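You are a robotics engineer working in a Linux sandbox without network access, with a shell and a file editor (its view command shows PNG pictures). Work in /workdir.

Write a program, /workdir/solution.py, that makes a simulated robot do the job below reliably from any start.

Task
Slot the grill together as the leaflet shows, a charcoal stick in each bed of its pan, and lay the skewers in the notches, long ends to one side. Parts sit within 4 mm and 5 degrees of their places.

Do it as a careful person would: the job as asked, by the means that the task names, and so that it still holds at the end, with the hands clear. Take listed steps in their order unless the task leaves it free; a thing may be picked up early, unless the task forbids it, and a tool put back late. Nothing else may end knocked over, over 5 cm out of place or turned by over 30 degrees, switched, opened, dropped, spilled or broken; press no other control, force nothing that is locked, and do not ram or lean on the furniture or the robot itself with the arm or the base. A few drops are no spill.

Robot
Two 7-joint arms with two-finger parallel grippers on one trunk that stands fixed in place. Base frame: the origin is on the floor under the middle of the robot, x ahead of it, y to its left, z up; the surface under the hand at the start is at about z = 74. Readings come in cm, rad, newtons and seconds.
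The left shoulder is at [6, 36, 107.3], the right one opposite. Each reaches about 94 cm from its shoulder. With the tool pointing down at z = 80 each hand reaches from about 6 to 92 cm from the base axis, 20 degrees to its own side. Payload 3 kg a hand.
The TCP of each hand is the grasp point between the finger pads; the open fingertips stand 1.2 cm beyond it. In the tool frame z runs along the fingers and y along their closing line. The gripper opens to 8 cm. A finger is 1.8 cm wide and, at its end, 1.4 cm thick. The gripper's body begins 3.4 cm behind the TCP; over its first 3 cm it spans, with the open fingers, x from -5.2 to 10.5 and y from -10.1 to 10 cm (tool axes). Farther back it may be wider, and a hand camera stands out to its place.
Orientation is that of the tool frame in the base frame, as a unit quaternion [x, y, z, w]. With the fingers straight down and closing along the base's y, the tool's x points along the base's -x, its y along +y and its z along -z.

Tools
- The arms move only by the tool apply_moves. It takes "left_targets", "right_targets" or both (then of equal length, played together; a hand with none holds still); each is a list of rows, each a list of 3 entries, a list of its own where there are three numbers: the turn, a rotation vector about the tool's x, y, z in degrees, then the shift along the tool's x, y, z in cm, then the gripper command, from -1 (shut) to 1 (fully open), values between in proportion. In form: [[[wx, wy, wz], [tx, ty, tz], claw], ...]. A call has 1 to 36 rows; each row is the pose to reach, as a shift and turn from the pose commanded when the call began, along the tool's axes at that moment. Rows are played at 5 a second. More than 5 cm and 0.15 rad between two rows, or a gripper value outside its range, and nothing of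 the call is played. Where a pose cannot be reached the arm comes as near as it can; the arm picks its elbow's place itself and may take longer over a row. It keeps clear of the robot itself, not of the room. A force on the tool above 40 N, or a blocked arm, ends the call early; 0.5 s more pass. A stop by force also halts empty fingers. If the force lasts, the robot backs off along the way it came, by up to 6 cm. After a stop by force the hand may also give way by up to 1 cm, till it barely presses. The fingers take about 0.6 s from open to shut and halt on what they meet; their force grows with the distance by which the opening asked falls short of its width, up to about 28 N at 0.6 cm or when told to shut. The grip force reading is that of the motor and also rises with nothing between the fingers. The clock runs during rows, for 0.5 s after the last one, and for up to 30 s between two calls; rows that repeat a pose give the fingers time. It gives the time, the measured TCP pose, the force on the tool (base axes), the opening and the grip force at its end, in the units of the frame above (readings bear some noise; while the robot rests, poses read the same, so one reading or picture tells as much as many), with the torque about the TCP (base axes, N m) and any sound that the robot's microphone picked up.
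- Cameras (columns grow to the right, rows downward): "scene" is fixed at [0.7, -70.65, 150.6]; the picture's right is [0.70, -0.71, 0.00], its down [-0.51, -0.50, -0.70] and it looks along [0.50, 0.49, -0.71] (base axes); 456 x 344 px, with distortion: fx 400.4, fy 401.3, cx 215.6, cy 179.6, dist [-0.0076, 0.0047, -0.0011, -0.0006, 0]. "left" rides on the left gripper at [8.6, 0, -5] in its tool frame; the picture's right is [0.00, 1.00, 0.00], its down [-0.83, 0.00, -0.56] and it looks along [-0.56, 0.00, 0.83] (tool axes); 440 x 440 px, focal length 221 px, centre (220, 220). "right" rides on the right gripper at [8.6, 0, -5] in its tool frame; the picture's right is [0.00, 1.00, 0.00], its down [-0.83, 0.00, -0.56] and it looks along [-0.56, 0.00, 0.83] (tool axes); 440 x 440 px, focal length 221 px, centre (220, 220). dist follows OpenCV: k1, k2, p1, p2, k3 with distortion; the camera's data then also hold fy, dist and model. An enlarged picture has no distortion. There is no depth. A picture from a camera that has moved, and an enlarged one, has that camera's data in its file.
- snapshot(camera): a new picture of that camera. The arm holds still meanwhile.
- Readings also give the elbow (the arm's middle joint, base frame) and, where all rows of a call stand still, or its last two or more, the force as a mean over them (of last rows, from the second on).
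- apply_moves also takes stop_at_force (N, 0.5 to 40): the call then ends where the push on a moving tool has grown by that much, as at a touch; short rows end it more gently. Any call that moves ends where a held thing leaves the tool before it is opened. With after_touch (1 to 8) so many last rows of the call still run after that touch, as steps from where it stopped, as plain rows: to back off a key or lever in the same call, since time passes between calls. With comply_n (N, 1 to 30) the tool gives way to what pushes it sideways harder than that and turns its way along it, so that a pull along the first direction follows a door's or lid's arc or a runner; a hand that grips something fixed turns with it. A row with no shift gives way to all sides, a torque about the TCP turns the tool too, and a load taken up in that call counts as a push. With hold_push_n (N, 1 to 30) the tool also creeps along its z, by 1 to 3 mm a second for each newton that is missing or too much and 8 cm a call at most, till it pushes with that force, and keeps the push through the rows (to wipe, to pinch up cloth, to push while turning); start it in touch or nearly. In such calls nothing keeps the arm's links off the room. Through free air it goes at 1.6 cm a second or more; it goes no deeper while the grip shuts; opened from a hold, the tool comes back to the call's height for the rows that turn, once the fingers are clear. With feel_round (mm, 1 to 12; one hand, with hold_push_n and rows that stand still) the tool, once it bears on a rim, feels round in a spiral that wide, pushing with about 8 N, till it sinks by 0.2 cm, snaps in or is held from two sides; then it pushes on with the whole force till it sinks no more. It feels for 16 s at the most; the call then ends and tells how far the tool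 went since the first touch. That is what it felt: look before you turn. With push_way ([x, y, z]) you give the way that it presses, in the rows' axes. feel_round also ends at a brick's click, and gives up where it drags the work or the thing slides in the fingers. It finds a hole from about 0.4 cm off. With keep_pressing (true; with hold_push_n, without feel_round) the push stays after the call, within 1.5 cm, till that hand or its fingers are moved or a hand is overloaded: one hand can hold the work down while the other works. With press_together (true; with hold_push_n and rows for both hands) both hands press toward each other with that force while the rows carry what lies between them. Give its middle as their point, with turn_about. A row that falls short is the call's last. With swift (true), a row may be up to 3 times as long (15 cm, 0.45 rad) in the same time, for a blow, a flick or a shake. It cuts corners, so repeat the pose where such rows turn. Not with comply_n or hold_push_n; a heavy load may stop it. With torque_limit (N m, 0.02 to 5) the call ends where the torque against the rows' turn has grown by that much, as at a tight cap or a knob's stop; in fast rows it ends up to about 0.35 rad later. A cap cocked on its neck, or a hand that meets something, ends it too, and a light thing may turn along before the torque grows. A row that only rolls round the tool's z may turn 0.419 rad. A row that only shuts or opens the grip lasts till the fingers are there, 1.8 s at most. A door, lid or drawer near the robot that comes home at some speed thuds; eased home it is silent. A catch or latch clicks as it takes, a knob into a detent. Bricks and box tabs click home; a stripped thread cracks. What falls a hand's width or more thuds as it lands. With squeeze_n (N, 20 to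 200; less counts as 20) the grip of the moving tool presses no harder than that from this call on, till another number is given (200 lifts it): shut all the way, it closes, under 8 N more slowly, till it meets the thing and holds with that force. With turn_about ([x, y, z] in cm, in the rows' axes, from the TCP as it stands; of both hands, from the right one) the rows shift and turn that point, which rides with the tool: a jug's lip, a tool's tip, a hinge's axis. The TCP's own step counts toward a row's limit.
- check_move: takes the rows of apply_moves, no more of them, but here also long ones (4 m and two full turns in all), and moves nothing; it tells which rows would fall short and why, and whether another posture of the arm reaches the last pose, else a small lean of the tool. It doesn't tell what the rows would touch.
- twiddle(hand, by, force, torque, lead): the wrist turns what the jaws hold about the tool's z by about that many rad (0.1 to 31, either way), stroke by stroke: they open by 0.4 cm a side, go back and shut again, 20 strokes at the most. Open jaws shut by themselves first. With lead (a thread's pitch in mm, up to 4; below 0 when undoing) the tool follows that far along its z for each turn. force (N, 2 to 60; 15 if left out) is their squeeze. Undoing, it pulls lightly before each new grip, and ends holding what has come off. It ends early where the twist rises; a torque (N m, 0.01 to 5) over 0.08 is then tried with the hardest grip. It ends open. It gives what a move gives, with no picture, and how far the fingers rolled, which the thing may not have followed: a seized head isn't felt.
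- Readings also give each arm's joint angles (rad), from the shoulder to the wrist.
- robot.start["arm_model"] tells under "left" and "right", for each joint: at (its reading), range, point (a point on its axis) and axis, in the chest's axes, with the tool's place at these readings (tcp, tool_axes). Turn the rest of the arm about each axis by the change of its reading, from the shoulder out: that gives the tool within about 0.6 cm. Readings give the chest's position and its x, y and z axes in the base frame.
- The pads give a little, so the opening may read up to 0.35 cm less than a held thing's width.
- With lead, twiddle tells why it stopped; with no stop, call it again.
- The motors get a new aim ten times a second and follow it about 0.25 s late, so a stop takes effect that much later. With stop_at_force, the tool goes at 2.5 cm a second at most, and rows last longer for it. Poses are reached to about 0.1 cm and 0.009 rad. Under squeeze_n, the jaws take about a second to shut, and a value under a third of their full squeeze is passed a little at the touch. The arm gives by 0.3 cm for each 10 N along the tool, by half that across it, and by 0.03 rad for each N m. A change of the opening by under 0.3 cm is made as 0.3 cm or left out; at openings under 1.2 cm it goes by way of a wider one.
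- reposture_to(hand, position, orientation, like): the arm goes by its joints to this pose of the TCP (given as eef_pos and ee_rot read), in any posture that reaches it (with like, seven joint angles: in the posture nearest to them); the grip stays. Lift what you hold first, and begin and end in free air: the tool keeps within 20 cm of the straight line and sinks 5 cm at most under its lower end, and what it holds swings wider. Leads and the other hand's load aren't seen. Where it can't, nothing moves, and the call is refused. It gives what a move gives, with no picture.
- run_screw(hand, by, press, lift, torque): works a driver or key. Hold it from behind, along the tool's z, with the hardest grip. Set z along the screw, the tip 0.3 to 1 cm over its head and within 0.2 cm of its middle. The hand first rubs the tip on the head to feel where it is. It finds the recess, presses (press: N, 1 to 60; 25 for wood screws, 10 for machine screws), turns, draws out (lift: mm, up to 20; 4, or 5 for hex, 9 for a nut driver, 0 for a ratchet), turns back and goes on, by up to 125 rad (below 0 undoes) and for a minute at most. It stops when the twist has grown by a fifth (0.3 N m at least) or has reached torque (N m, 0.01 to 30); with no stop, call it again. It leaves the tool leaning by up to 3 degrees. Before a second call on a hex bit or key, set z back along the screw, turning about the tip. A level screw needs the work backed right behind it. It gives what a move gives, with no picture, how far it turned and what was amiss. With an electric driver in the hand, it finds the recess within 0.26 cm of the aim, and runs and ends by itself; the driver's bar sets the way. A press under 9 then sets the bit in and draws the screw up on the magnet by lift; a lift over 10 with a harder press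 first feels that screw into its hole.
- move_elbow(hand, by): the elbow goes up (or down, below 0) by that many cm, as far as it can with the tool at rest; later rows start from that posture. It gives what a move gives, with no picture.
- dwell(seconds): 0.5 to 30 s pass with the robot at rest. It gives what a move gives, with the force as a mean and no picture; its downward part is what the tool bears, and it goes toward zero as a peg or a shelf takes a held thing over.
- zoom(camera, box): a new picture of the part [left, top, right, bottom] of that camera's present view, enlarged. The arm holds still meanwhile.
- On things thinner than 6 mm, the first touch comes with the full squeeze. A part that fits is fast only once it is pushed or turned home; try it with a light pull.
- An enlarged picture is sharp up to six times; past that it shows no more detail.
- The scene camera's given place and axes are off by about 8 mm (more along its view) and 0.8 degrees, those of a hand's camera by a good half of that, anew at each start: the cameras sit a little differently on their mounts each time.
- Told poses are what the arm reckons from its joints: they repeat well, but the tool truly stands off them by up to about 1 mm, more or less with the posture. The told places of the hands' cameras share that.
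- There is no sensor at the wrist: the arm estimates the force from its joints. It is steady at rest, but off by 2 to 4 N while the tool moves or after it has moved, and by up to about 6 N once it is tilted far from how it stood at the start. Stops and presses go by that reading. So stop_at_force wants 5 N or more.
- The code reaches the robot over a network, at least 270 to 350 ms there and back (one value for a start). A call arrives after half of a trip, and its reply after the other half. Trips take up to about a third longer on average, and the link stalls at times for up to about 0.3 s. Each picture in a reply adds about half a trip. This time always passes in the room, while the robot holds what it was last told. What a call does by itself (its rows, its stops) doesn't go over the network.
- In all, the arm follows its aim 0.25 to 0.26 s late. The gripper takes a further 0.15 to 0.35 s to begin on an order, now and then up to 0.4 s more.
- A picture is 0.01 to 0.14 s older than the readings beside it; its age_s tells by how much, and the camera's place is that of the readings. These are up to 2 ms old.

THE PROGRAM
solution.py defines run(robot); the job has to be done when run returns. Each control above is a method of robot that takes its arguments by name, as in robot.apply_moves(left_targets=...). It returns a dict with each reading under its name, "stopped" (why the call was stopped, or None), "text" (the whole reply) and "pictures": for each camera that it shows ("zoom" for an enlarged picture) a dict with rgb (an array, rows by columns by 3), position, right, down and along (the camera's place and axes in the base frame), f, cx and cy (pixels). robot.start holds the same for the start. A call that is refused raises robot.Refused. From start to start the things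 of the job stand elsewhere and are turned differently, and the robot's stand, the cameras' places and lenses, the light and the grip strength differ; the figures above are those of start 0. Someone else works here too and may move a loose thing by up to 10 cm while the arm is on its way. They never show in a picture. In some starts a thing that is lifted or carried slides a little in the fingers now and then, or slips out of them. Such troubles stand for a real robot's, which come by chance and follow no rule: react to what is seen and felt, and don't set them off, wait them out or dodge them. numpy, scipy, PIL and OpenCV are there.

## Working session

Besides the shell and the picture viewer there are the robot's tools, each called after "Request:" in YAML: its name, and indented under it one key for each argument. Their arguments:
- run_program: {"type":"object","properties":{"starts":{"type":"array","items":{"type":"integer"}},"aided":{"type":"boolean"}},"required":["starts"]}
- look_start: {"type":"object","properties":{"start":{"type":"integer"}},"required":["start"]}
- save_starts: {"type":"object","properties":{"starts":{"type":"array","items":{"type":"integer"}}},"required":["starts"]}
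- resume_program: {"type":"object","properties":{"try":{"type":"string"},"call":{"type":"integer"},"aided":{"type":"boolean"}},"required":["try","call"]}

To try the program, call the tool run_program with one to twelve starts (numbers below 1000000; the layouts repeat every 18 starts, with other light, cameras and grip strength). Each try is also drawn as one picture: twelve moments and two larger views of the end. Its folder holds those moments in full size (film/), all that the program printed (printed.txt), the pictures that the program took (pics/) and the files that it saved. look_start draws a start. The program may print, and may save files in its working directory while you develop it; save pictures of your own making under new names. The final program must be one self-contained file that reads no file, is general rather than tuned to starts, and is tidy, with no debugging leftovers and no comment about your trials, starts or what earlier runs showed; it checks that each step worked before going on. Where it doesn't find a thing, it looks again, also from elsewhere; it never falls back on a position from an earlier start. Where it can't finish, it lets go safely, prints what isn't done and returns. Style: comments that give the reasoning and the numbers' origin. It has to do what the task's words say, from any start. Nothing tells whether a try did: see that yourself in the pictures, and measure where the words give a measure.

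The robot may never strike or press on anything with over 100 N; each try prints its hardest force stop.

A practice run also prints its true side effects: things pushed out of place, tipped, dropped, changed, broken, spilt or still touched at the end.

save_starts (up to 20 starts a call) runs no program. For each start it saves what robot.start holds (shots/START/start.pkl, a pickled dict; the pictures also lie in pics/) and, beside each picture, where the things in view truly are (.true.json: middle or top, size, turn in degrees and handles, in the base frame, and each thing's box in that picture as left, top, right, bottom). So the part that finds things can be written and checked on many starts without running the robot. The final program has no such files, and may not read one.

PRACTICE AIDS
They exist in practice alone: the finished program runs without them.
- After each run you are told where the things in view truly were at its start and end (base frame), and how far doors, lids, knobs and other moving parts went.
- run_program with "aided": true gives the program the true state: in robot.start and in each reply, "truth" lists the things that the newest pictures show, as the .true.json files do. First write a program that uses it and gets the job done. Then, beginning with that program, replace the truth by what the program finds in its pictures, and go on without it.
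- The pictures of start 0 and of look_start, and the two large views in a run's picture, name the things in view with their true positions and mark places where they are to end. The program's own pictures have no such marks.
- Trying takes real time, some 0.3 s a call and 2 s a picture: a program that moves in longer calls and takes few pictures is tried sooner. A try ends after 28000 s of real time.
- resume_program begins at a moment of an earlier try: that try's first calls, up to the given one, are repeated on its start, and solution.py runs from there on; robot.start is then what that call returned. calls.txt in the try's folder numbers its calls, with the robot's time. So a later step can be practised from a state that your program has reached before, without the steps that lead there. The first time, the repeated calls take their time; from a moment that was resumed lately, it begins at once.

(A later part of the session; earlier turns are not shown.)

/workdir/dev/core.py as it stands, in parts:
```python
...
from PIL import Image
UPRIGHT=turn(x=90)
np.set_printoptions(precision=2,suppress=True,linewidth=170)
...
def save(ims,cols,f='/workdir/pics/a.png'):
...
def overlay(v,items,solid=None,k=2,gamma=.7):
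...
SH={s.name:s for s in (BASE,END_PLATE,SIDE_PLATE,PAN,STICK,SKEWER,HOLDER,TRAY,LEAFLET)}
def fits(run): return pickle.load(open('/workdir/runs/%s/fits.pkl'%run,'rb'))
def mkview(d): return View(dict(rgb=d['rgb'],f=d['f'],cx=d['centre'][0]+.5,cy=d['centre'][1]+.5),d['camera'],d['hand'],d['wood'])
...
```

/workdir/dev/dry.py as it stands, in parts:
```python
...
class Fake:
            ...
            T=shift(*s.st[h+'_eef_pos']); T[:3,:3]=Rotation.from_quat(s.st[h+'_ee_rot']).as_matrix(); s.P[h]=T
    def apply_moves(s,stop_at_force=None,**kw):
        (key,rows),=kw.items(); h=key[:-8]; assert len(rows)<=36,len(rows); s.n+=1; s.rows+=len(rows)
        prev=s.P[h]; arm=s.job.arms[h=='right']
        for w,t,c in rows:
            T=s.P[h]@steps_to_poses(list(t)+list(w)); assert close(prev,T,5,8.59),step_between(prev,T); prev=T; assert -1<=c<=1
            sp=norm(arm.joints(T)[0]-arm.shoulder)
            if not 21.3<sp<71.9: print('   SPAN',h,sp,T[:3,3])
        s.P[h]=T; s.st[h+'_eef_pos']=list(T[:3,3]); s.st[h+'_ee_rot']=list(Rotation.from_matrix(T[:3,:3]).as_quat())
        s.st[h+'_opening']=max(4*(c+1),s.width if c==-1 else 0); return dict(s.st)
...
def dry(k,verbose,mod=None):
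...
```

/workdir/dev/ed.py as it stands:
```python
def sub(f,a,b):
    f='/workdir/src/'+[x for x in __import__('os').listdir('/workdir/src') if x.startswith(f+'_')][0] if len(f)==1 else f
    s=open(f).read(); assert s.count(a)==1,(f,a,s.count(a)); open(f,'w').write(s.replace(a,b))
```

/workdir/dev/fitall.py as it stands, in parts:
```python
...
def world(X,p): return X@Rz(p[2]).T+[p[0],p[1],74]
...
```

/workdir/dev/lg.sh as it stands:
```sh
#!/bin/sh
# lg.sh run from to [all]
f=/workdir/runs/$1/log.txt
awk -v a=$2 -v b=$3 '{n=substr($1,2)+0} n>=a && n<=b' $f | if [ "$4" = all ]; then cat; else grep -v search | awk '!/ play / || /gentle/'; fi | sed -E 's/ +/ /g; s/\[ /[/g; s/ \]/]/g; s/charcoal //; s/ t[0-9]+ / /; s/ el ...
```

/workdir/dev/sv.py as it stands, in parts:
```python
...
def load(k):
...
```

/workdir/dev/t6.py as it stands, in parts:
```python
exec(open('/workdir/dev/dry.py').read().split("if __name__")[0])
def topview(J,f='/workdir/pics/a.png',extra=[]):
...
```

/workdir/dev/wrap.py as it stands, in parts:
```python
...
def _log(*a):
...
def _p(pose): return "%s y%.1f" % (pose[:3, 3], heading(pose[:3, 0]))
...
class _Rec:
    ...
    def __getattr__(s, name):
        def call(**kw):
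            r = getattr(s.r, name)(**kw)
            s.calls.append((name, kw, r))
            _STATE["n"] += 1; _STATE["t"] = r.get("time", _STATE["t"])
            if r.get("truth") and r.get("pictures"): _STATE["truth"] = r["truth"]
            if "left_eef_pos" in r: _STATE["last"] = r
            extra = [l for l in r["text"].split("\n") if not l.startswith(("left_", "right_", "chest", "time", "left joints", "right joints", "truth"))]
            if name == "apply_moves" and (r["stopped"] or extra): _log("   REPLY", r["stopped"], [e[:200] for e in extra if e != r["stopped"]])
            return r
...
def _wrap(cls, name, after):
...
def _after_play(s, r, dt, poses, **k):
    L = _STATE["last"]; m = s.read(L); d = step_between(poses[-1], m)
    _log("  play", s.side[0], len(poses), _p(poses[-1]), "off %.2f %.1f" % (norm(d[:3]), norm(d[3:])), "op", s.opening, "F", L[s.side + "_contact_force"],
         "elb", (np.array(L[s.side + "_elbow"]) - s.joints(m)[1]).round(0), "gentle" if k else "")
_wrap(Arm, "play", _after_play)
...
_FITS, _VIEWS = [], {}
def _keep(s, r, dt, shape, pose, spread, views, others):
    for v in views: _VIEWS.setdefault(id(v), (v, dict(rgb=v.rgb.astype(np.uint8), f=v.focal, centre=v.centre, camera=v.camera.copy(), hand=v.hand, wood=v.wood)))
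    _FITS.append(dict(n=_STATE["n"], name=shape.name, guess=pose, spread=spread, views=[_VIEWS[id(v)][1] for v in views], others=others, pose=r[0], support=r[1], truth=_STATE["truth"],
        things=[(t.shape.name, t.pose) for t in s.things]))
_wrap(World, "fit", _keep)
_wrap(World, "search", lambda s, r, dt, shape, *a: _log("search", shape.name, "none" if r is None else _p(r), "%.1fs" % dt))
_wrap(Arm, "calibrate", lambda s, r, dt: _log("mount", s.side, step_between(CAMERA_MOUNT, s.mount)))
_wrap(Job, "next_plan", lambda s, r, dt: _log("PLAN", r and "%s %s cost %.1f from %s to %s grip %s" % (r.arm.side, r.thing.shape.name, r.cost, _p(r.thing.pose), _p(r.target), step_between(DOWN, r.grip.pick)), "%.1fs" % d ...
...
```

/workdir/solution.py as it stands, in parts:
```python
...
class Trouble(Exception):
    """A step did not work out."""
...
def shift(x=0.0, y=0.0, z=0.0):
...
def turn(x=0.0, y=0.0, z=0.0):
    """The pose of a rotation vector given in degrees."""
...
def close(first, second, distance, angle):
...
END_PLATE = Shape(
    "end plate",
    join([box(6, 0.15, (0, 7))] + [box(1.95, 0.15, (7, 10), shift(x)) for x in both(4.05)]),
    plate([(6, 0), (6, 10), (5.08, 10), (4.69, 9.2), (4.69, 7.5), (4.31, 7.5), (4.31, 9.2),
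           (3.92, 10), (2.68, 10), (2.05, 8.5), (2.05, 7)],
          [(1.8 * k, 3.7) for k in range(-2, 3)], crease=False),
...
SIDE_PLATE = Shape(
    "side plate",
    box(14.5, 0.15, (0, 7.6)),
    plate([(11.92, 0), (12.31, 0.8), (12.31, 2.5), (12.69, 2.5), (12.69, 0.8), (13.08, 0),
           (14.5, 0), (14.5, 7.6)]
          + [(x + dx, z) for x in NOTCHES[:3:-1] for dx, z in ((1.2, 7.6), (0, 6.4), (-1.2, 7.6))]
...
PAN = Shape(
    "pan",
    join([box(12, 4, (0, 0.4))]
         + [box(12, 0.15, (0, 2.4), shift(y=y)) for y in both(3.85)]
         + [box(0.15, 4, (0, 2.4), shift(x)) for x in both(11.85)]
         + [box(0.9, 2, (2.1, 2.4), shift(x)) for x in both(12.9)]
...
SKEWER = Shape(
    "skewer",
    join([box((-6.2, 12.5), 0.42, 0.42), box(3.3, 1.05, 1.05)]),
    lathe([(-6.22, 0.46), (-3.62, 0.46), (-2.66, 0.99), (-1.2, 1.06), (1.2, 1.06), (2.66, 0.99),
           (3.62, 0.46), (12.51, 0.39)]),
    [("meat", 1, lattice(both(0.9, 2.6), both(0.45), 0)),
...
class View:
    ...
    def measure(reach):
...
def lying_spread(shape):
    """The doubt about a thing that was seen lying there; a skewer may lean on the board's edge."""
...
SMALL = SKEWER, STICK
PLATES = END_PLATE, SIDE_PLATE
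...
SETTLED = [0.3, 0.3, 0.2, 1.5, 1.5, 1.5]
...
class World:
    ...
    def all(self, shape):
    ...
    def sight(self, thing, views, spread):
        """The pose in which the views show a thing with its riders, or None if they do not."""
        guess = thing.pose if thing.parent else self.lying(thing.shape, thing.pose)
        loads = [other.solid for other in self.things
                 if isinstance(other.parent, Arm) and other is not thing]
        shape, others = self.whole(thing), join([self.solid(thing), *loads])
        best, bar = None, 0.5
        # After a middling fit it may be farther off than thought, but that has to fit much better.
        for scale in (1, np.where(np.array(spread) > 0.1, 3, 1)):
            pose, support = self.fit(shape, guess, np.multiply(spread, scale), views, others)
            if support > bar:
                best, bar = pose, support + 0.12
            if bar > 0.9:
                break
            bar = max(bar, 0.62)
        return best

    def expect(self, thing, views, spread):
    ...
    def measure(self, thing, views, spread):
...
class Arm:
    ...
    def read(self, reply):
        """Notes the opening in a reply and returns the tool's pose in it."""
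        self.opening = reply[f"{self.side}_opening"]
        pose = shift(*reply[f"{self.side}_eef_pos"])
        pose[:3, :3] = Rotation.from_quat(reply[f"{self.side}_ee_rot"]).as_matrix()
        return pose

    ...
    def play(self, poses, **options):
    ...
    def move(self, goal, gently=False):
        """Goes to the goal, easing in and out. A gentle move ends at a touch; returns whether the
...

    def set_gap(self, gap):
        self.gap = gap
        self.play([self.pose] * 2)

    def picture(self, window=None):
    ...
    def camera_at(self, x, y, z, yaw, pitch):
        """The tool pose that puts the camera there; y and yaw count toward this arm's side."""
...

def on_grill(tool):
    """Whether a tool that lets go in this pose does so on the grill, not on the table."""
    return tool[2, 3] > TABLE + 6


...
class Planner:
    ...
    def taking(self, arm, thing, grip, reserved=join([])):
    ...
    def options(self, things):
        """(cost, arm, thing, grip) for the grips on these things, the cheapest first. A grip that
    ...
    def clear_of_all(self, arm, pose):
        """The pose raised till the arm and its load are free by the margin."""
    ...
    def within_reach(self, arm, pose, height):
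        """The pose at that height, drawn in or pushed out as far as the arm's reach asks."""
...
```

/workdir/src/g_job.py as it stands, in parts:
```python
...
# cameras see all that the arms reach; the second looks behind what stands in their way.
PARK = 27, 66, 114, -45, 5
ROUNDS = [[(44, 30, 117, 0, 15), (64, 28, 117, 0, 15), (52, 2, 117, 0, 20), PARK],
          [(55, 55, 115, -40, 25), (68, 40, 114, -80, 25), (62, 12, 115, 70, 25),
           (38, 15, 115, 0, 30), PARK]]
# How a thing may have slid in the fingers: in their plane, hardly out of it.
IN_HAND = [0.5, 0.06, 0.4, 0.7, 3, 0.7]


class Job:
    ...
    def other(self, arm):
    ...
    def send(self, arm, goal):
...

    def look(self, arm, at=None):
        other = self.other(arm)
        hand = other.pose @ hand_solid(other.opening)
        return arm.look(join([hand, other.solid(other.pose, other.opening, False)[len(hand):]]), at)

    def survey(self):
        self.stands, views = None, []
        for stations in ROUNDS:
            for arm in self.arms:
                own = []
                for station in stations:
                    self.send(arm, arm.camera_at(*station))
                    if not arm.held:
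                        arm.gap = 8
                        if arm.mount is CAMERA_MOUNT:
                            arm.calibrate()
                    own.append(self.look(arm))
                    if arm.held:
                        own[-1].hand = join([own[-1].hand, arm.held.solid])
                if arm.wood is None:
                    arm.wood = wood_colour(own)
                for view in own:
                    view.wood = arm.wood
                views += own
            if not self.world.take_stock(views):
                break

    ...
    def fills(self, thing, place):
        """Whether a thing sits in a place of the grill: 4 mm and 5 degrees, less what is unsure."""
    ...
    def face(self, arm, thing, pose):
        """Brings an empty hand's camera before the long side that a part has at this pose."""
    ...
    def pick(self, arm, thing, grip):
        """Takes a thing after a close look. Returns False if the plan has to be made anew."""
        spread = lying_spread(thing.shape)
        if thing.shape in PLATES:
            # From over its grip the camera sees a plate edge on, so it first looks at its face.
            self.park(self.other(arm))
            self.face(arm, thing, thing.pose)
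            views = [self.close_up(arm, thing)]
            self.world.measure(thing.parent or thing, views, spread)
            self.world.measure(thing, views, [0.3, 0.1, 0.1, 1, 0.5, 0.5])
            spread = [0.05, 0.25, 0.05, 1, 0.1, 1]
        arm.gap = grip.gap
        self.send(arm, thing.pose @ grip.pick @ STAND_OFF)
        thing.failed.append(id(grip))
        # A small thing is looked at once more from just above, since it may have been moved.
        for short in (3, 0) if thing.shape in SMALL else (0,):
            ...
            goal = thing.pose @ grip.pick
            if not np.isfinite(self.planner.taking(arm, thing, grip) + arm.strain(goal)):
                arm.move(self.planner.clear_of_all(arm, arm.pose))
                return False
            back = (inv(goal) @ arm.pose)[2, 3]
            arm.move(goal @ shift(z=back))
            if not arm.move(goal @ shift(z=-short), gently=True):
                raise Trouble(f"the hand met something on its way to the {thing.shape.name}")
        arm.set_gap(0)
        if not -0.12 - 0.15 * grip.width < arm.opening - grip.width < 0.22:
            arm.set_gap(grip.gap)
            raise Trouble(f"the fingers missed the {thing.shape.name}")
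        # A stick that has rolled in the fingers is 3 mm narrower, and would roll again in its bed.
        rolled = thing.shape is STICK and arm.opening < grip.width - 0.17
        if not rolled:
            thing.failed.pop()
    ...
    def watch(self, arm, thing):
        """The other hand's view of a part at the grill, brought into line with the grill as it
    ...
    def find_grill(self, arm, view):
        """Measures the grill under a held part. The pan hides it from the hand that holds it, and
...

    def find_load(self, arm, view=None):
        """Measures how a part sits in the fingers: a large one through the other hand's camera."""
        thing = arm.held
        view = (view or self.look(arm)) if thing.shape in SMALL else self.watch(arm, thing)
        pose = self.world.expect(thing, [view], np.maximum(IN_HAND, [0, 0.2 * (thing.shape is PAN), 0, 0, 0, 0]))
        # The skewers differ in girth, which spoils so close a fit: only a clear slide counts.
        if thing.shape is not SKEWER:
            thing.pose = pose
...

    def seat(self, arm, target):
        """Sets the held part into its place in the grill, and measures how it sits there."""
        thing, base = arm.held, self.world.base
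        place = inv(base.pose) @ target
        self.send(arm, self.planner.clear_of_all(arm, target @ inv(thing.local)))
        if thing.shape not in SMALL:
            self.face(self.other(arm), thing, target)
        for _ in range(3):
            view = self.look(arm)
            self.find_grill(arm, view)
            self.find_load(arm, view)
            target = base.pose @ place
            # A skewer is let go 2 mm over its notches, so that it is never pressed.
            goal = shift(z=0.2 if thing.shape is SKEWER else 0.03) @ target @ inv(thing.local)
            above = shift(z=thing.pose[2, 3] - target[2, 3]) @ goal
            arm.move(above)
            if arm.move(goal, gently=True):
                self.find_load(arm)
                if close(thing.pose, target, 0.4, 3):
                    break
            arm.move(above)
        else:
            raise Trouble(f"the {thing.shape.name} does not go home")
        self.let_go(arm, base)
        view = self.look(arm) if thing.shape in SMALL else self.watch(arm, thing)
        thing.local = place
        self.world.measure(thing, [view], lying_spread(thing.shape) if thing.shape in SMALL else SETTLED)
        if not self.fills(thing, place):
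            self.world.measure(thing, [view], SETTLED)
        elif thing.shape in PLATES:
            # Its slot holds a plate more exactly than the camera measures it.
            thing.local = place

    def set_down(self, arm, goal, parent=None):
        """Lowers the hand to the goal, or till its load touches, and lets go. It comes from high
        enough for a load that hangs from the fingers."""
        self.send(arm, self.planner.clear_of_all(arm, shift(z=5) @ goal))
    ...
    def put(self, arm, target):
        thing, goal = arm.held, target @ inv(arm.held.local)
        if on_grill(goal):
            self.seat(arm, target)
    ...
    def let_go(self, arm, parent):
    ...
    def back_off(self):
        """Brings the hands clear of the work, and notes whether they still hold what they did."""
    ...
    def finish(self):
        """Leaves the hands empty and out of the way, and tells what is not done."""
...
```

```bash
cd /workdir && cat > /tmp/e4.py <<'EOF'
exec(open('/workdir/dev/ed.py').read())
sub('e','''        self.opening = reply[f"{self.side}_opening"]
''','''        self.opening, self.angles = reply[f"{self.side}_opening"], reply[f"{self.side}_joint angles"]
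''')
sub('e','''"""Notes the opening in a reply and returns the tool's pose in it."""''','''"""Notes the opening and the joint angles in a reply, and returns the tool's pose in it."""''')
sub('e','''    def set_gap(self, gap):
        self.gap = gap
        self.play([self.pose] * 2)
''','''    def set_gap(self, gap, **options):
        self.gap = gap
        self.play([self.pose] * 2, **options)

    def reposture(self):
        """Takes the posture that is nearest to the one of the start, with the tool where it is."""
        try:
            self.pose = self.read(self.robot.reposture_to(
                hand=self.side, position=self.pose[:3, 3].tolist(),
                orientation=Rotation.from_matrix(self.pose[:3, :3]).as_quat().tolist(),
                like=list(self.robot.start[f"{self.side}_joint angles"])))
        except self.robot.Refused as refusal:
            print(f"The {self.side} arm keeps its posture ({refusal}).")
''')
sub('g','''        arm.set_gap(0)
        if not -0.12''','''        # The gripper's full squeeze can crush a stalk; 20 N is its least.
        arm.set_gap(0, squeeze_n=20 if thing.shape in SMALL else 200)
        if not -0.12''')
sub('g','''    def look(self, arm, at=None):''','''    def unwind(self, arm):
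        """The shoulder's first and third joint wind up against each other whenever the upper arm
        passes the upright. There, high over the table, they unwind with the tool at rest."""
        if abs(arm.angles[2]) > 1.2:
            self.send(arm, arm.camera_at(*UPRIGHT))
            arm.reposture()

    def look(self, arm, at=None):''')
sub('g','''PARK = 27, 66, 114, -45, 5
ROUNDS = [[(44, 30, 117, 0, 15), ''','''PARK = 27, 66, 114, -45, 5
UPRIGHT = 44, 30, 117, 0, 15
ROUNDS = [[UPRIGHT, ''')
sub('g','''                own = []
''','''                self.unwind(arm)
                own = []
''')
sub('g','''        spread = lying_spread(thing.shape)
        if thing.shape in PLATES:
''','''        spread = lying_spread(thing.shape)
        self.unwind(arm)
        if thing.shape not in SMALL:
            self.unwind(self.other(arm))
        if thing.shape in PLATES:
''')
sub('g','''    def find_load(self, arm, view=None):
        """Measures how a part sits in the fingers: a large one through the other hand's camera."""
        thing = arm.held
        view = (view or self.look(arm)) if thing.shape in SMALL else self.watch(arm, thing)
        pose = self.world.expect(thing, [view], np.maximum(IN_HAND, [0, 0.2 * (thing.shape is PAN), 0, 0, 0, 0]))
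''','''    def find_load(self, arm, view):
        """Measures how a part sits in the fingers."""
        thing = arm.held
        pose = self.world.expect(thing, [view], IN_HAND[thing.shape])
''')
sub('g','''# How a thing may have slid in the fingers: in their plane, hardly out of it.
IN_HAND = [0.5, 0.06, 0.4, 0.7, 3, 0.7]
''','''# How a part may have slid in the fingers: in their plane, hardly out of it. The pan's figure
# takes in the difference between the arms, since only the other hand's camera guides it.
IN_HAND = {**dict.fromkeys(PLATES, [0.5, 0.06, 0.4, 0.7, 3, 0.7]), PAN: [0.5, 0.2, 0.4, 0.7, 3, 0.7],
           **dict.fromkeys(SMALL, [0.17, 0.06, 0.13, 0.3, 1.2, 0.3])}
''')
s=open('/workdir/src/g_job.py').read()
a=s.index('    def seat(self'); b=s.index('    def set_down(self')
s=s[:a]+'''    def seat(self, arm, target):
        """Sets the held part into its place in the grill, and measures how it sits there. A large
        part is watched by the other hand, since its own camera sees it edge on."""
        thing, base = arm.held, self.world.base
        place, watched = inv(base.pose) @ target, thing.shape not in SMALL
        self.send(arm, self.planner.clear_of_all(arm, target @ inv(thing.local)))
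        if watched:
            self.face(self.other(arm), thing, target)
        for _ in range(3):
            view = self.look(arm)
            self.find_grill(arm, view)
            self.find_load(arm, self.watch(arm, thing) if watched else view)
            target = base.pose @ place
            goal = release_pose(thing, target)
            above = shift(z=arm.pose[2, 3] - goal[2, 3]) @ goal
            arm.move(above)
            if arm.move(goal, gently=True):
                if watched:
                    self.find_load(arm, self.watch(arm, thing))
                if not watched or close(thing.pose, target, 0.4, 3):
                    break
            arm.move(above)
        else:
            raise Trouble(f"the {thing.shape.name} does not go home")
        self.let_go(arm, base)
        thing.local = place
        views = [self.watch(arm, thing) if watched else self.look(arm)]
        # A small part in its seat has its height from that; only one that is amiss may lie higher.
        self.world.measure(thing, views, SETTLED if watched else lying_spread(thing.shape))
        if not self.fills(thing, place):
            self.world.measure(thing, views, SETTLED)
        elif thing.shape in PLATES:
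            # Its slot holds a plate more exactly than the camera measures it.
            thing.local = place

'''+s[b:]
open('/workdir/src/g_job.py','w').write(s)
sub('g','''        thing, goal = arm.held, target @ inv(arm.held.local)
''','''        thing, goal = arm.held, release_pose(arm.held, target)
''')
sub('f','''def on_grill(tool):''','''def release_pose(thing, target):
    """Where the tool lets go of what it holds: a skewer 2 mm up, so that it is never pressed."""
    return shift(z=0.2 if thing.shape is SKEWER else 0.03) @ target @ inv(thing.local)


def on_grill(tool):''')
sub('d','''bar = max(bar, 0.62)''','''bar = max(bar, 0.75)''')
# wrapper: lighter memory
sub('/workdir/dev/wrap.py','''    for v in views: _VIEWS.setdefault(id(v), (v, dict(rgb=v.rgb.astype(np.uint8), f=v.focal, centre=v.centre, camera=v.camera.copy(), hand=v.hand, wood=v.wood)))
''','''    for v in views:
        if not hasattr(v, "kept"): v.kept = dict(rgb=v.rgb.astype(np.uint8), f=v.focal, centre=v.centre, hand=v.hand, wood=v.wood)
''')
sub('/workdir/dev/wrap.py','''views=[_VIEWS[id(v)][1] for v in views]''','''views=[dict(v.kept, camera=v.camera.copy()) for v in views]''')
sub('/workdir/dev/wrap.py','''s.calls.append((name, kw, r))''','''s.calls.append((name, kw, {k: v for k, v in r.items() if k != "pictures" and (k != "truth" or name != "apply_moves")}))''')
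sub('/workdir/dev/wrap.py','''_wrap(Arm, "calibrate",''','''_wrap(Arm, "reposture", lambda s, r, dt: _log("REPOSTURE", s.side, s.angles, _p(s.pose)))
_wrap(Arm, "calibrate",''')
sub('/workdir/dev/wrap.py','''"gentle" if k else "")''','''"gentle" if "stop_at_force" in k else "")''')
sub('/workdir/dev/dry.py','stop_at_force=None,','stop_at_force=None,squeeze_n=None,')
EOF
python /tmp/e4.py && sed -i 's/^UPRIGHT=turn(x=90)$//' dev/core.py && dev/build.sh dev && timeout 500 python dev/dry.py q 2 2>&1 | cut -c1-170 && cat > dev/probe.py <<'EOF'

# ================================================================ probe: lift large parts and put them back
def _probe(robot):
    job = Job(robot); job.survey(); W = job.world
    order = [W.all(END_PLATE)[0], W.all(SIDE_PLATE)[1], W.all(PAN)[0]]
    for k in range(15):
        thing = order[k % 3]
        try:
            opts = [o for o in job.planner.options([thing])]
            c, arm, _, grip = min(opts[:20], key=lambda o: o[0] + job.planner.taking(o[1], thing, o[3]))
            _log("PLAN probe", k, thing.shape.name)
            if job.pick(arm, thing, grip):
                p = arm.pose; arm.move(job.planner.within_reach(arm, p, p[2, 3] + 12)); arm.move(arm.pose @ turn(z=20))
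                job.set_down(arm, *arm.origin)
        except Trouble as t:
            print("probe", k, thing.shape.name, t); job.back_off(); job.survey(); break
    job.finish()
_run = _probe
EOF
cat dev/probe.py >> solution.py; rm -rf runs/01[0-5]_start*/pics runs/018_start*/pics; du -sh runs
```

```text
1763 solution.py
The grill is built and laid.
2 Re0 Re0 Lp0 Lc1 Lc3 Lc3 Lc5 Rs0 Ls0 Rk0 Rk1 Rk1 Rk1 Rk1 Rk1 Rk0 calls 263 rows 2673 8s
3.1G	runs
```

Request:
run_program:
  starts: [3,6,23,26]
  aided: true

```text
start 3: the program ran to its end; ended at 499 s after 200 calls; force stops 0; side effects: none; picture: runs/019_start3/film.png
truly, at the start (base frame, cm): grill base middle [62.7, 3.8, 76.0], turned -91.0 degrees; grill end plate middle [57.0, 33.1, 79.8], turned -105.0 degrees; notched side plate middle [59.2, 40.8, 78.6], turned -15.0 degrees; grill end plate middle [56.0, 29.2, 79.8], turned -105.0 degrees; notched side plate middle [58.1, 36.9, 78.6], turned -15.0 degrees; charcoal pan middle [47.6, 6.2, 75.2], turned -93.0 degrees; charcoal stick middle [43.1, 25.0, 75.5], turned -66.0 degrees; charcoal stick middle [64.7, 55.9, 75.5], turned -164.0 degrees; charcoal stick middle [81.3, 19.0, 75.5], turned 144.0 degrees; charcoal stick middle [70.9, 27.0, 75.5], turned 169.0 degrees; pork skewer middle [42.7, -28.7, 75.2], turned 81.0 degrees; pork skewer middle [51.6, -27.3, 76.1], turned 3.0 degrees; pork skewer middle [55.9, -27.1, 76.1], turned 3.0 degrees; pork skewer middle [60.2, -26.9, 76.1], turned 3.0 degrees; pork skewer middle [64.5, -26.7, 76.1], turned 3.0 degrees; pork skewer middle [68.8, -26.5, 76.1], turned 3.0 degrees
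truly, at the end (base frame, cm): grill base middle [62.7, 3.8, 76.0], turned -91.0 degrees; grill end plate middle [57.1, 33.3, 79.8], turned -105.0 degrees; notched side plate middle [59.2, 40.9, 78.6], turned -15.0 degrees; grill end plate middle [56.1, 29.7, 79.8], turned -105.0 degrees; notched side plate middle [58.1, 37.1, 78.6], turned -15.0 degrees; charcoal pan middle [47.7, 6.2, 75.2], turned -93.0 degrees; charcoal stick middle [43.1, 25.0, 75.5], turned -66.0 degrees; charcoal stick middle [64.7, 55.9, 75.5], turned -164.0 degrees; charcoal stick middle [81.3, 19.0, 75.5], turned 144.0 degrees; charcoal stick middle [70.9, 27.0, 75.5], turned 169.0 degrees; pork skewer middle [42.7, -28.7, 75.2], turned 81.0 degrees; pork skewer middle [51.6, -27.3, 76.1], turned 3.0 degrees; pork skewer middle [55.9, -27.1, 76.1], turned 3.0 degrees; pork skewer middle [60.2, -26.9, 76.1], turned 3.0 degrees; pork skewer middle [64.5, -26.7, 76.1], turned 3.0 degrees; pork skewer middle [68.8, -26.5, 76.1], turned 3.0 degrees
#183 probe 10 side plate the plate holder is not where it should be
Not done: 2 x end plate, 1 x pan, 4 x charcoal stick, 2 x side plate, 7 x skewer.
calls 200 time 499 cpu 33

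start 6: the program ran to its end; ended at 569 s after 233 calls; force stops 0; side effects: none; picture: runs/019_start6/film.png
truly, at the start (base frame, cm): grill base middle [75.1, -11.6, 76.0], turned -179.0 degrees; grill end plate middle [61.7, 10.3, 79.8], turned -92.0 degrees; notched side plate middle [62.0, 18.3, 78.6], turned -2.0 degrees; grill end plate middle [61.6, 6.3, 79.8], turned -92.0 degrees; notched side plate middle [61.9, 14.3, 78.6], turned -2.0 degrees; charcoal pan middle [48.9, -13.6, 75.2], turned -94.0 degrees; charcoal stick middle [44.4, 9.5, 75.5], turned 90.0 degrees; charcoal stick middle [61.2, 31.5, 75.5], turned -24.0 degrees; charcoal stick middle [83.2, 4.5, 75.5], turned -137.0 degrees; charcoal stick middle [89.2, 25.4, 75.5], turned -2.0 degrees; pork skewer middle [48.1, -52.2, 76.1], turned 13.0 degrees; pork skewer middle [52.3, -51.2, 76.1], turned 13.0 degrees; pork skewer middle [56.5, -50.3, 76.1], turned 13.0 degrees; pork skewer middle [60.7, -49.3, 76.1], turned 13.0 degrees; pork skewer middle [69.8, -29.6, 75.1], turned 67.0 degrees; pork skewer middle [69.1, -47.4, 76.1], turned 13.0 degrees
truly, at the end (base frame, cm): grill base middle [75.1, -11.6, 76.0], turned -179.0 degrees; grill end plate middle [61.7, 10.9, 79.8], turned -92.0 degrees; notched side plate middle [62.0, 18.5, 78.6], turned -2.0 degrees; grill end plate middle [61.5, 6.7, 79.8], turned -92.0 degrees; notched side plate middle [61.9, 14.7, 78.6], turned -2.0 degrees; charcoal pan middle [49.1, -13.6, 75.2], turned -94.0 degrees; charcoal stick middle [44.4, 9.5, 75.5], turned 90.0 degrees; charcoal stick middle [61.2, 31.5, 75.5], turned -24.0 degrees; charcoal stick middle [83.2, 4.5, 75.5], turned -137.0 degrees; charcoal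 stick middle [89.2, 25.4, 75.5], turned -2.0 degrees; pork skewer middle [48.1, -52.2, 76.1], turned 13.0 degrees; pork skewer middle [52.3, -51.2, 76.1], turned 13.0 degrees; pork skewer middle [56.5, -50.3, 76.1], turned 13.0 degrees; pork skewer middle [60.7, -49.3, 76.1], turned 13.0 degrees; pork skewer middle [69.8, -29.6, 75.1], turned 67.0 degrees; pork skewer middle [69.1, -47.4, 76.1], turned 13.0 degrees
Not done: 2 x end plate, 1 x pan, 4 x charcoal stick, 2 x side plate, 7 x skewer.
calls 233 time 568 cpu 28

start 23: the program ran to its end; ended at 640 s after 259 calls; force stops 0; side effects: none; picture: runs/019_start23/film.png
truly, at the start (base frame, cm): grill base middle [69.7, -2.1, 76.0], turned 95.0 degrees; grill end plate middle [58.1, 26.4, 79.8], turned -94.0 degrees; notched side plate middle [58.7, 34.4, 78.6], turned -4.0 degrees; grill end plate middle [57.8, 22.4, 79.8], turned -94.0 degrees; notched side plate middle [58.4, 30.4, 78.6], turned -4.0 degrees; charcoal pan middle [47.2, -3.2, 75.2], turned -91.0 degrees; charcoal stick middle [78.9, 30.6, 75.5], turned -127.0 degrees; charcoal stick middle [49.7, 16.0, 75.5], turned 91.0 degrees; charcoal stick middle [67.1, 47.5, 75.5], turned 158.0 degrees; charcoal stick middle [52.5, 50.8, 75.5], turned -153.0 degrees; pork skewer middle [42.0, -30.4, 75.2], turned 75.0 degrees; pork skewer middle [50.2, -32.5, 76.1], turned -5.0 degrees; pork skewer middle [54.5, -27.5, 76.1], turned -2.0 degrees; pork skewer middle [58.8, -33.2, 76.1], turned -5.0 degrees; pork skewer middle [63.1, -33.5, 76.1], turned -5.0 degrees; pork skewer middle [67.4, -33.8, 76.1], turned -5.0 degrees
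truly, at the end (base frame, cm): grill base middle [69.7, -2.1, 76.0], turned 95.0 degrees; grill end plate middle [58.1, 26.5, 79.8], turned -94.0 degrees; notched side plate middle [58.6, 34.4, 78.6], turned -4.0 degrees; grill end plate middle [57.9, 22.6, 79.8], turned -94.0 degrees; notched side plate middle [58.4, 30.6, 78.6], turned -4.0 degrees; charcoal pan middle [47.6, -3.0, 75.2], turned -90.0 degrees; charcoal stick middle [78.9, 30.6, 75.5], turned -127.0 degrees; charcoal stick middle [49.7, 16.0, 75.5], turned 91.0 degrees; charcoal stick middle [67.1, 47.5, 75.5], turned 158.0 degrees; charcoal stick middle [52.5, 50.8, 75.5], turned -153.0 degrees; pork skewer middle [42.0, -30.4, 75.2], turned 75.0 degrees; pork skewer middle [50.2, -32.5, 76.1], turned -5.0 degrees; pork skewer middle [54.5, -27.5, 76.1], turned -2.0 degrees; pork skewer middle [58.8, -33.2, 76.1], turned -5.0 degrees; pork skewer middle [63.1, -33.5, 76.1], turned -5.0 degrees; pork skewer middle [67.4, -33.8, 76.1], turned -5.0 degrees
Not done: 2 x end plate, 1 x pan, 4 x charcoal stick, 2 x side plate, 7 x skewer.
calls 259 time 640 cpu 28

start 26: the program ran to its end; ended at 359 s after 147 calls; force stops 0; side effects: none; picture: runs/019_start26/film.png
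truly, at the start (base frame, cm): grill base middle [67.0, -7.7, 76.0], turned -169.0 degrees; grill end plate middle [51.4, 11.8, 79.8], turned -89.0 degrees; notched side plate middle [51.3, 19.8, 78.6], turned 1.0 degrees; grill end plate middle [51.5, 7.8, 79.8], turned -89.0 degrees; notched side plate middle [51.4, 15.8, 78.6], turned 1.0 degrees; charcoal pan middle [33.0, -13.6, 75.2], turned -88.0 degrees; charcoal stick middle [42.7, 31.6, 75.5], turned -85.0 degrees; charcoal stick middle [42.9, -5.8, 75.5], turned -40.0 degrees; charcoal stick middle [80.3, 17.5, 75.5], turned 38.0 degrees; charcoal stick middle [67.1, 9.4, 75.5], turned 177.0 degrees; pork skewer middle [38.7, -50.5, 76.1], turned 9.0 degrees; pork skewer middle [43.0, -49.8, 76.1], turned 9.0 degrees; pork skewer middle [47.2, -49.1, 76.1], turned 9.0 degrees; pork skewer middle [53.4, -47.3, 76.1], turned 5.0 degrees; pork skewer middle [42.5, -23.8, 75.1], turned 178.0 degrees; pork skewer middle [60.0, -47.1, 76.1], turned 9.0 degrees
truly, at the end (base frame, cm): grill base middle [67.0, -7.7, 76.0], turned -169.0 degrees; grill end plate middle [51.4, 11.8, 79.8], turned -89.0 degrees; notched side plate middle [51.3, 19.8, 78.6], turned 1.0 degrees; grill end plate middle [51.5, 7.8, 79.8], turned -89.0 degrees; notched side plate middle [51.4, 15.8, 78.6], turned 1.0 degrees; charcoal pan middle [33.0, -13.4, 75.2], turned -89.0 degrees; charcoal stick middle [42.7, 31.6, 75.5], turned -85.0 degrees; charcoal stick middle [42.9, -5.8, 75.5], turned -40.0 degrees; charcoal stick middle [80.3, 17.5, 75.5], turned 38.0 degrees; charcoal stick middle [67.1, 9.4, 75.5], turned 177.0 degrees; pork skewer middle [38.7, -50.5, 76.1], turned 9.0 degrees; pork skewer middle [43.0, -49.8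, 76.1], turned 9.0 degrees; pork skewer middle [47.2, -49.1, 76.1], turned 9.0 degrees; pork skewer middle [53.4, -47.3, 76.1], turned 5.0 degrees; pork skewer middle [42.5, -23.8, 75.1], turned 178.0 degrees; pork skewer middle [60.0, -47.1, 76.1], turned 9.0 degrees
#128 probe 6 end plate the end plate slipped out of the fingers
Not done: 2 x end plate, 1 x pan, 4 x charcoal stick, 2 x side plate, 7 x skewer.
calls 147 time 358 cpu 27
```

```bash
cd /workdir && dev/lg.sh 019_start26 124 128 all | cut -c1-110; dev/lg.sh 019_start3 175 183 | cut -c1-130; grep -h REPOSTURE runs/019*/log.txt | cut -c1-120; python - <<'EOF'
import pickle,re,glob
for run in ('019_start26','018_start26','018_start29','017_start3','017_start6'):
    st,calls=pickle.load(open(f'/workdir/runs/{run}/rec.pkl','rb'))
    n=next(i for i,c in enumerate(calls) if 'left the tool' in str(c[2].get('stopped')))
    h='left' if 'left_targets' in calls[n][1] else 'right'
    print(run,[(round(c[2]['time'],1),round(c[2][h+'_eef_pos'][2],1),c[2][h+'_opening']) for c in calls[n-3:n+1]],calls[n][2]['text'].split('\n')[-1][:0],[l for l in calls[n][2]['text'].split('\n') if 'sound' in l or 'thud' in l])
EOF
```

```text
#124 fit end plate 1 [51.47 7.77 74.72] y1.1 step [0 -0.05 0 -0.85 0 0.12] sup 0.92 err [0.06 -0.01 -0.09]
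#125 play l 3 [51.45 8.73 89.73] y-178.9 off 0.03 0.3 op 1.86 F [-0.8, -1.0, 1.0] 
#126 play l 23 [51.46 8.22 81.71] y-178.9 off 0.08 0.3 op 1.86 F [-1.3, 0.1, 0.3]
#127 play l 2 [51.46 8.22 81.71] y-178.9 off 0.06 0.3 op 0.3 F [-1.3, 1.0, 0.5] 
#128 REPLY stopped in row 4 (left hand): the held thing left the tool; the commanded pose is now the measured 
#128 play l 4 [51.46 8.22 85.71] y-178.9 off 0.16 0.3 op 0.0 F [-1.9, -1.0, 0.0] 
#128 TROUBLE the end plate slipped out of the fingers
#178 play l 20 [56.14 29.78 81.73] y164.6 off 0.13 0.1 op 0.29 F [0.1, -2.1, -1.4]
#180 PLAN probe 10 side plate
#183 fit plate holder 1 [57.53 35. 73.95] y-15.4 step [-0.01 -0.32 -0.05 0.01 0 -0.11] sup 0.41 
#183 fit plate holder 1 [57.52 34.99 73.94] y-15.4 step [-0.01 -0.33 -0.06 0.01 0 -0.13] sup 0.40 
#183 TROUBLE the plate holder is not where it should be
019_start26 [(306.7, 89.7, 1.86), (312.2, 81.7, 1.86), (313.9, 81.7, 0.3), (315.5, 85.5, 0.0)]  []
018_start26 [(719.4, 76.3, 2.61), (721.3, 76.4, 0.69), (722.9, 78.9, 0.69), (725.5, 92.1, 0.0)]  []
018_start29 [(1088.9, 76.3, 2.65), (1090.7, 76.3, 0.75), (1092.3, 78.8, 0.75), (1094.2, 85.9, 0.0)]  []
017_start3 [(638.0, 76.5, 2.57), (639.7, 76.5, 0.7), (641.3, 80.4, 0.7), (643.0, 88.5, 0.0)]  []
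017_start6 [(286.3, 82.0, 5.2), (290.8, 76.1, 5.2), (292.4, 76.2, 3.36), (294.1, 78.7, 0.0)]  []
```

```bash
cd /workdir && grep -E "fit plate holder 1" runs/019_start3/log.txt | sed -E 's/ +/ /g' | cut -c1-110; python - <<'EOF'
exec(open('/workdir/dev/core.py').read())
FS=fits('019_start3'); ims=[]
for F in [f for f in FS if f['name']=='plate holder' and len(f['views'])==1][-2:-1]+[f for f in FS if f['name']=='plate holder' and len(f['views'])==1][1:2]:
    v=mkview(F['views'][0]); items=[(SH[n],p) for n,p in F['things'] if SH[n] in PLATES]
    ims.append(overlay(v,items,None,1.5))
    print(F['n'],[(inv(F['pose'])@p)[:3,3] for s,p in items])
save(ims,2)
EOF
```

```text
#29 t74 fit plate holder 1 [57.55 35.11 73.94] y-15.2 step [ 0.09 0.1 -0.06 -0.02 0.02 0.08] sup 0.93 
#45 t113 fit plate holder 1 [57.52 35.01 73.98] y-15.2 step [-0. -0.1 -0.02 0.01 0.02 0.02] sup 0.73 
#45 t113 fit plate holder 1 [57.52 35.01 73.98] y-15.2 step [-0. -0.1 -0.02 0.01 0.02 0.02] sup 0.73 
#75 t189 fit plate holder 1 [57.56 35.11 73.95] y-15.2 step [ 0.01 0.1 -0.05 -0.02 0. 0.05] sup 0.77 
#75 t189 fit plate holder 1 [57.56 35.11 73.94] y-15.2 step [ 0.01 0.1 -0.06 -0.02 0. 0.05] sup 0.77 
#91 t228 fit plate holder 1 [57.54 34.96 73.98] y-15.4 step [ 0.01 -0.15 -0.02 0.01 0.01 -0.22] sup 0.80 
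#121 t304 fit plate holder 1 [57.57 35.19 73.95] y-15.2 step [-0.03 0.22 -0.05 -0.03 0.02 0.19] sup 0.89 
#137 t343 fit plate holder 1 [57.5 34.92 73.96] y-15.6 step [ 0.01 -0.27 -0.04 0.01 0.01 -0.35] sup 0.80 
#167 t417 fit plate holder 1 [57.62 35.31 73.93] y-15.3 step [ 0. 0.41 -0.07 -0.02 -0.01 0.25] sup 0.72 
#167 t417 fit plate holder 1 [57.62 35.31 73.93] y-15.3 step [ 0. 0.41 -0.07 -0.02 -0.01 0.25] sup 0.72 
#183 t456 fit plate holder 1 [57.53 35. 73.95] y-15.4 step [-0.01 -0.32 -0.05 0.01 -0. -0.11] sup 0.41 
#183 t456 fit plate holder 1 [57.52 34.99 73.94] y-15.4 step [-0.01 -0.33 -0.06 0.01 -0. -0.13] sup 0.40 
183 [array([ 0.04, -5.87,  0.8 ]), array([ 0.01, -1.68,  0.78]), array([0.  , 2.32, 0.78]), array([0.05, 6.77, 2.6 ])]
45 [array([-0.  , -5.99,  0.75]), array([ 0.  , -1.9 ,  0.76]), array([0.  , 2.1 , 0.76]), array([0.01, 6.1 , 0.76])]
```

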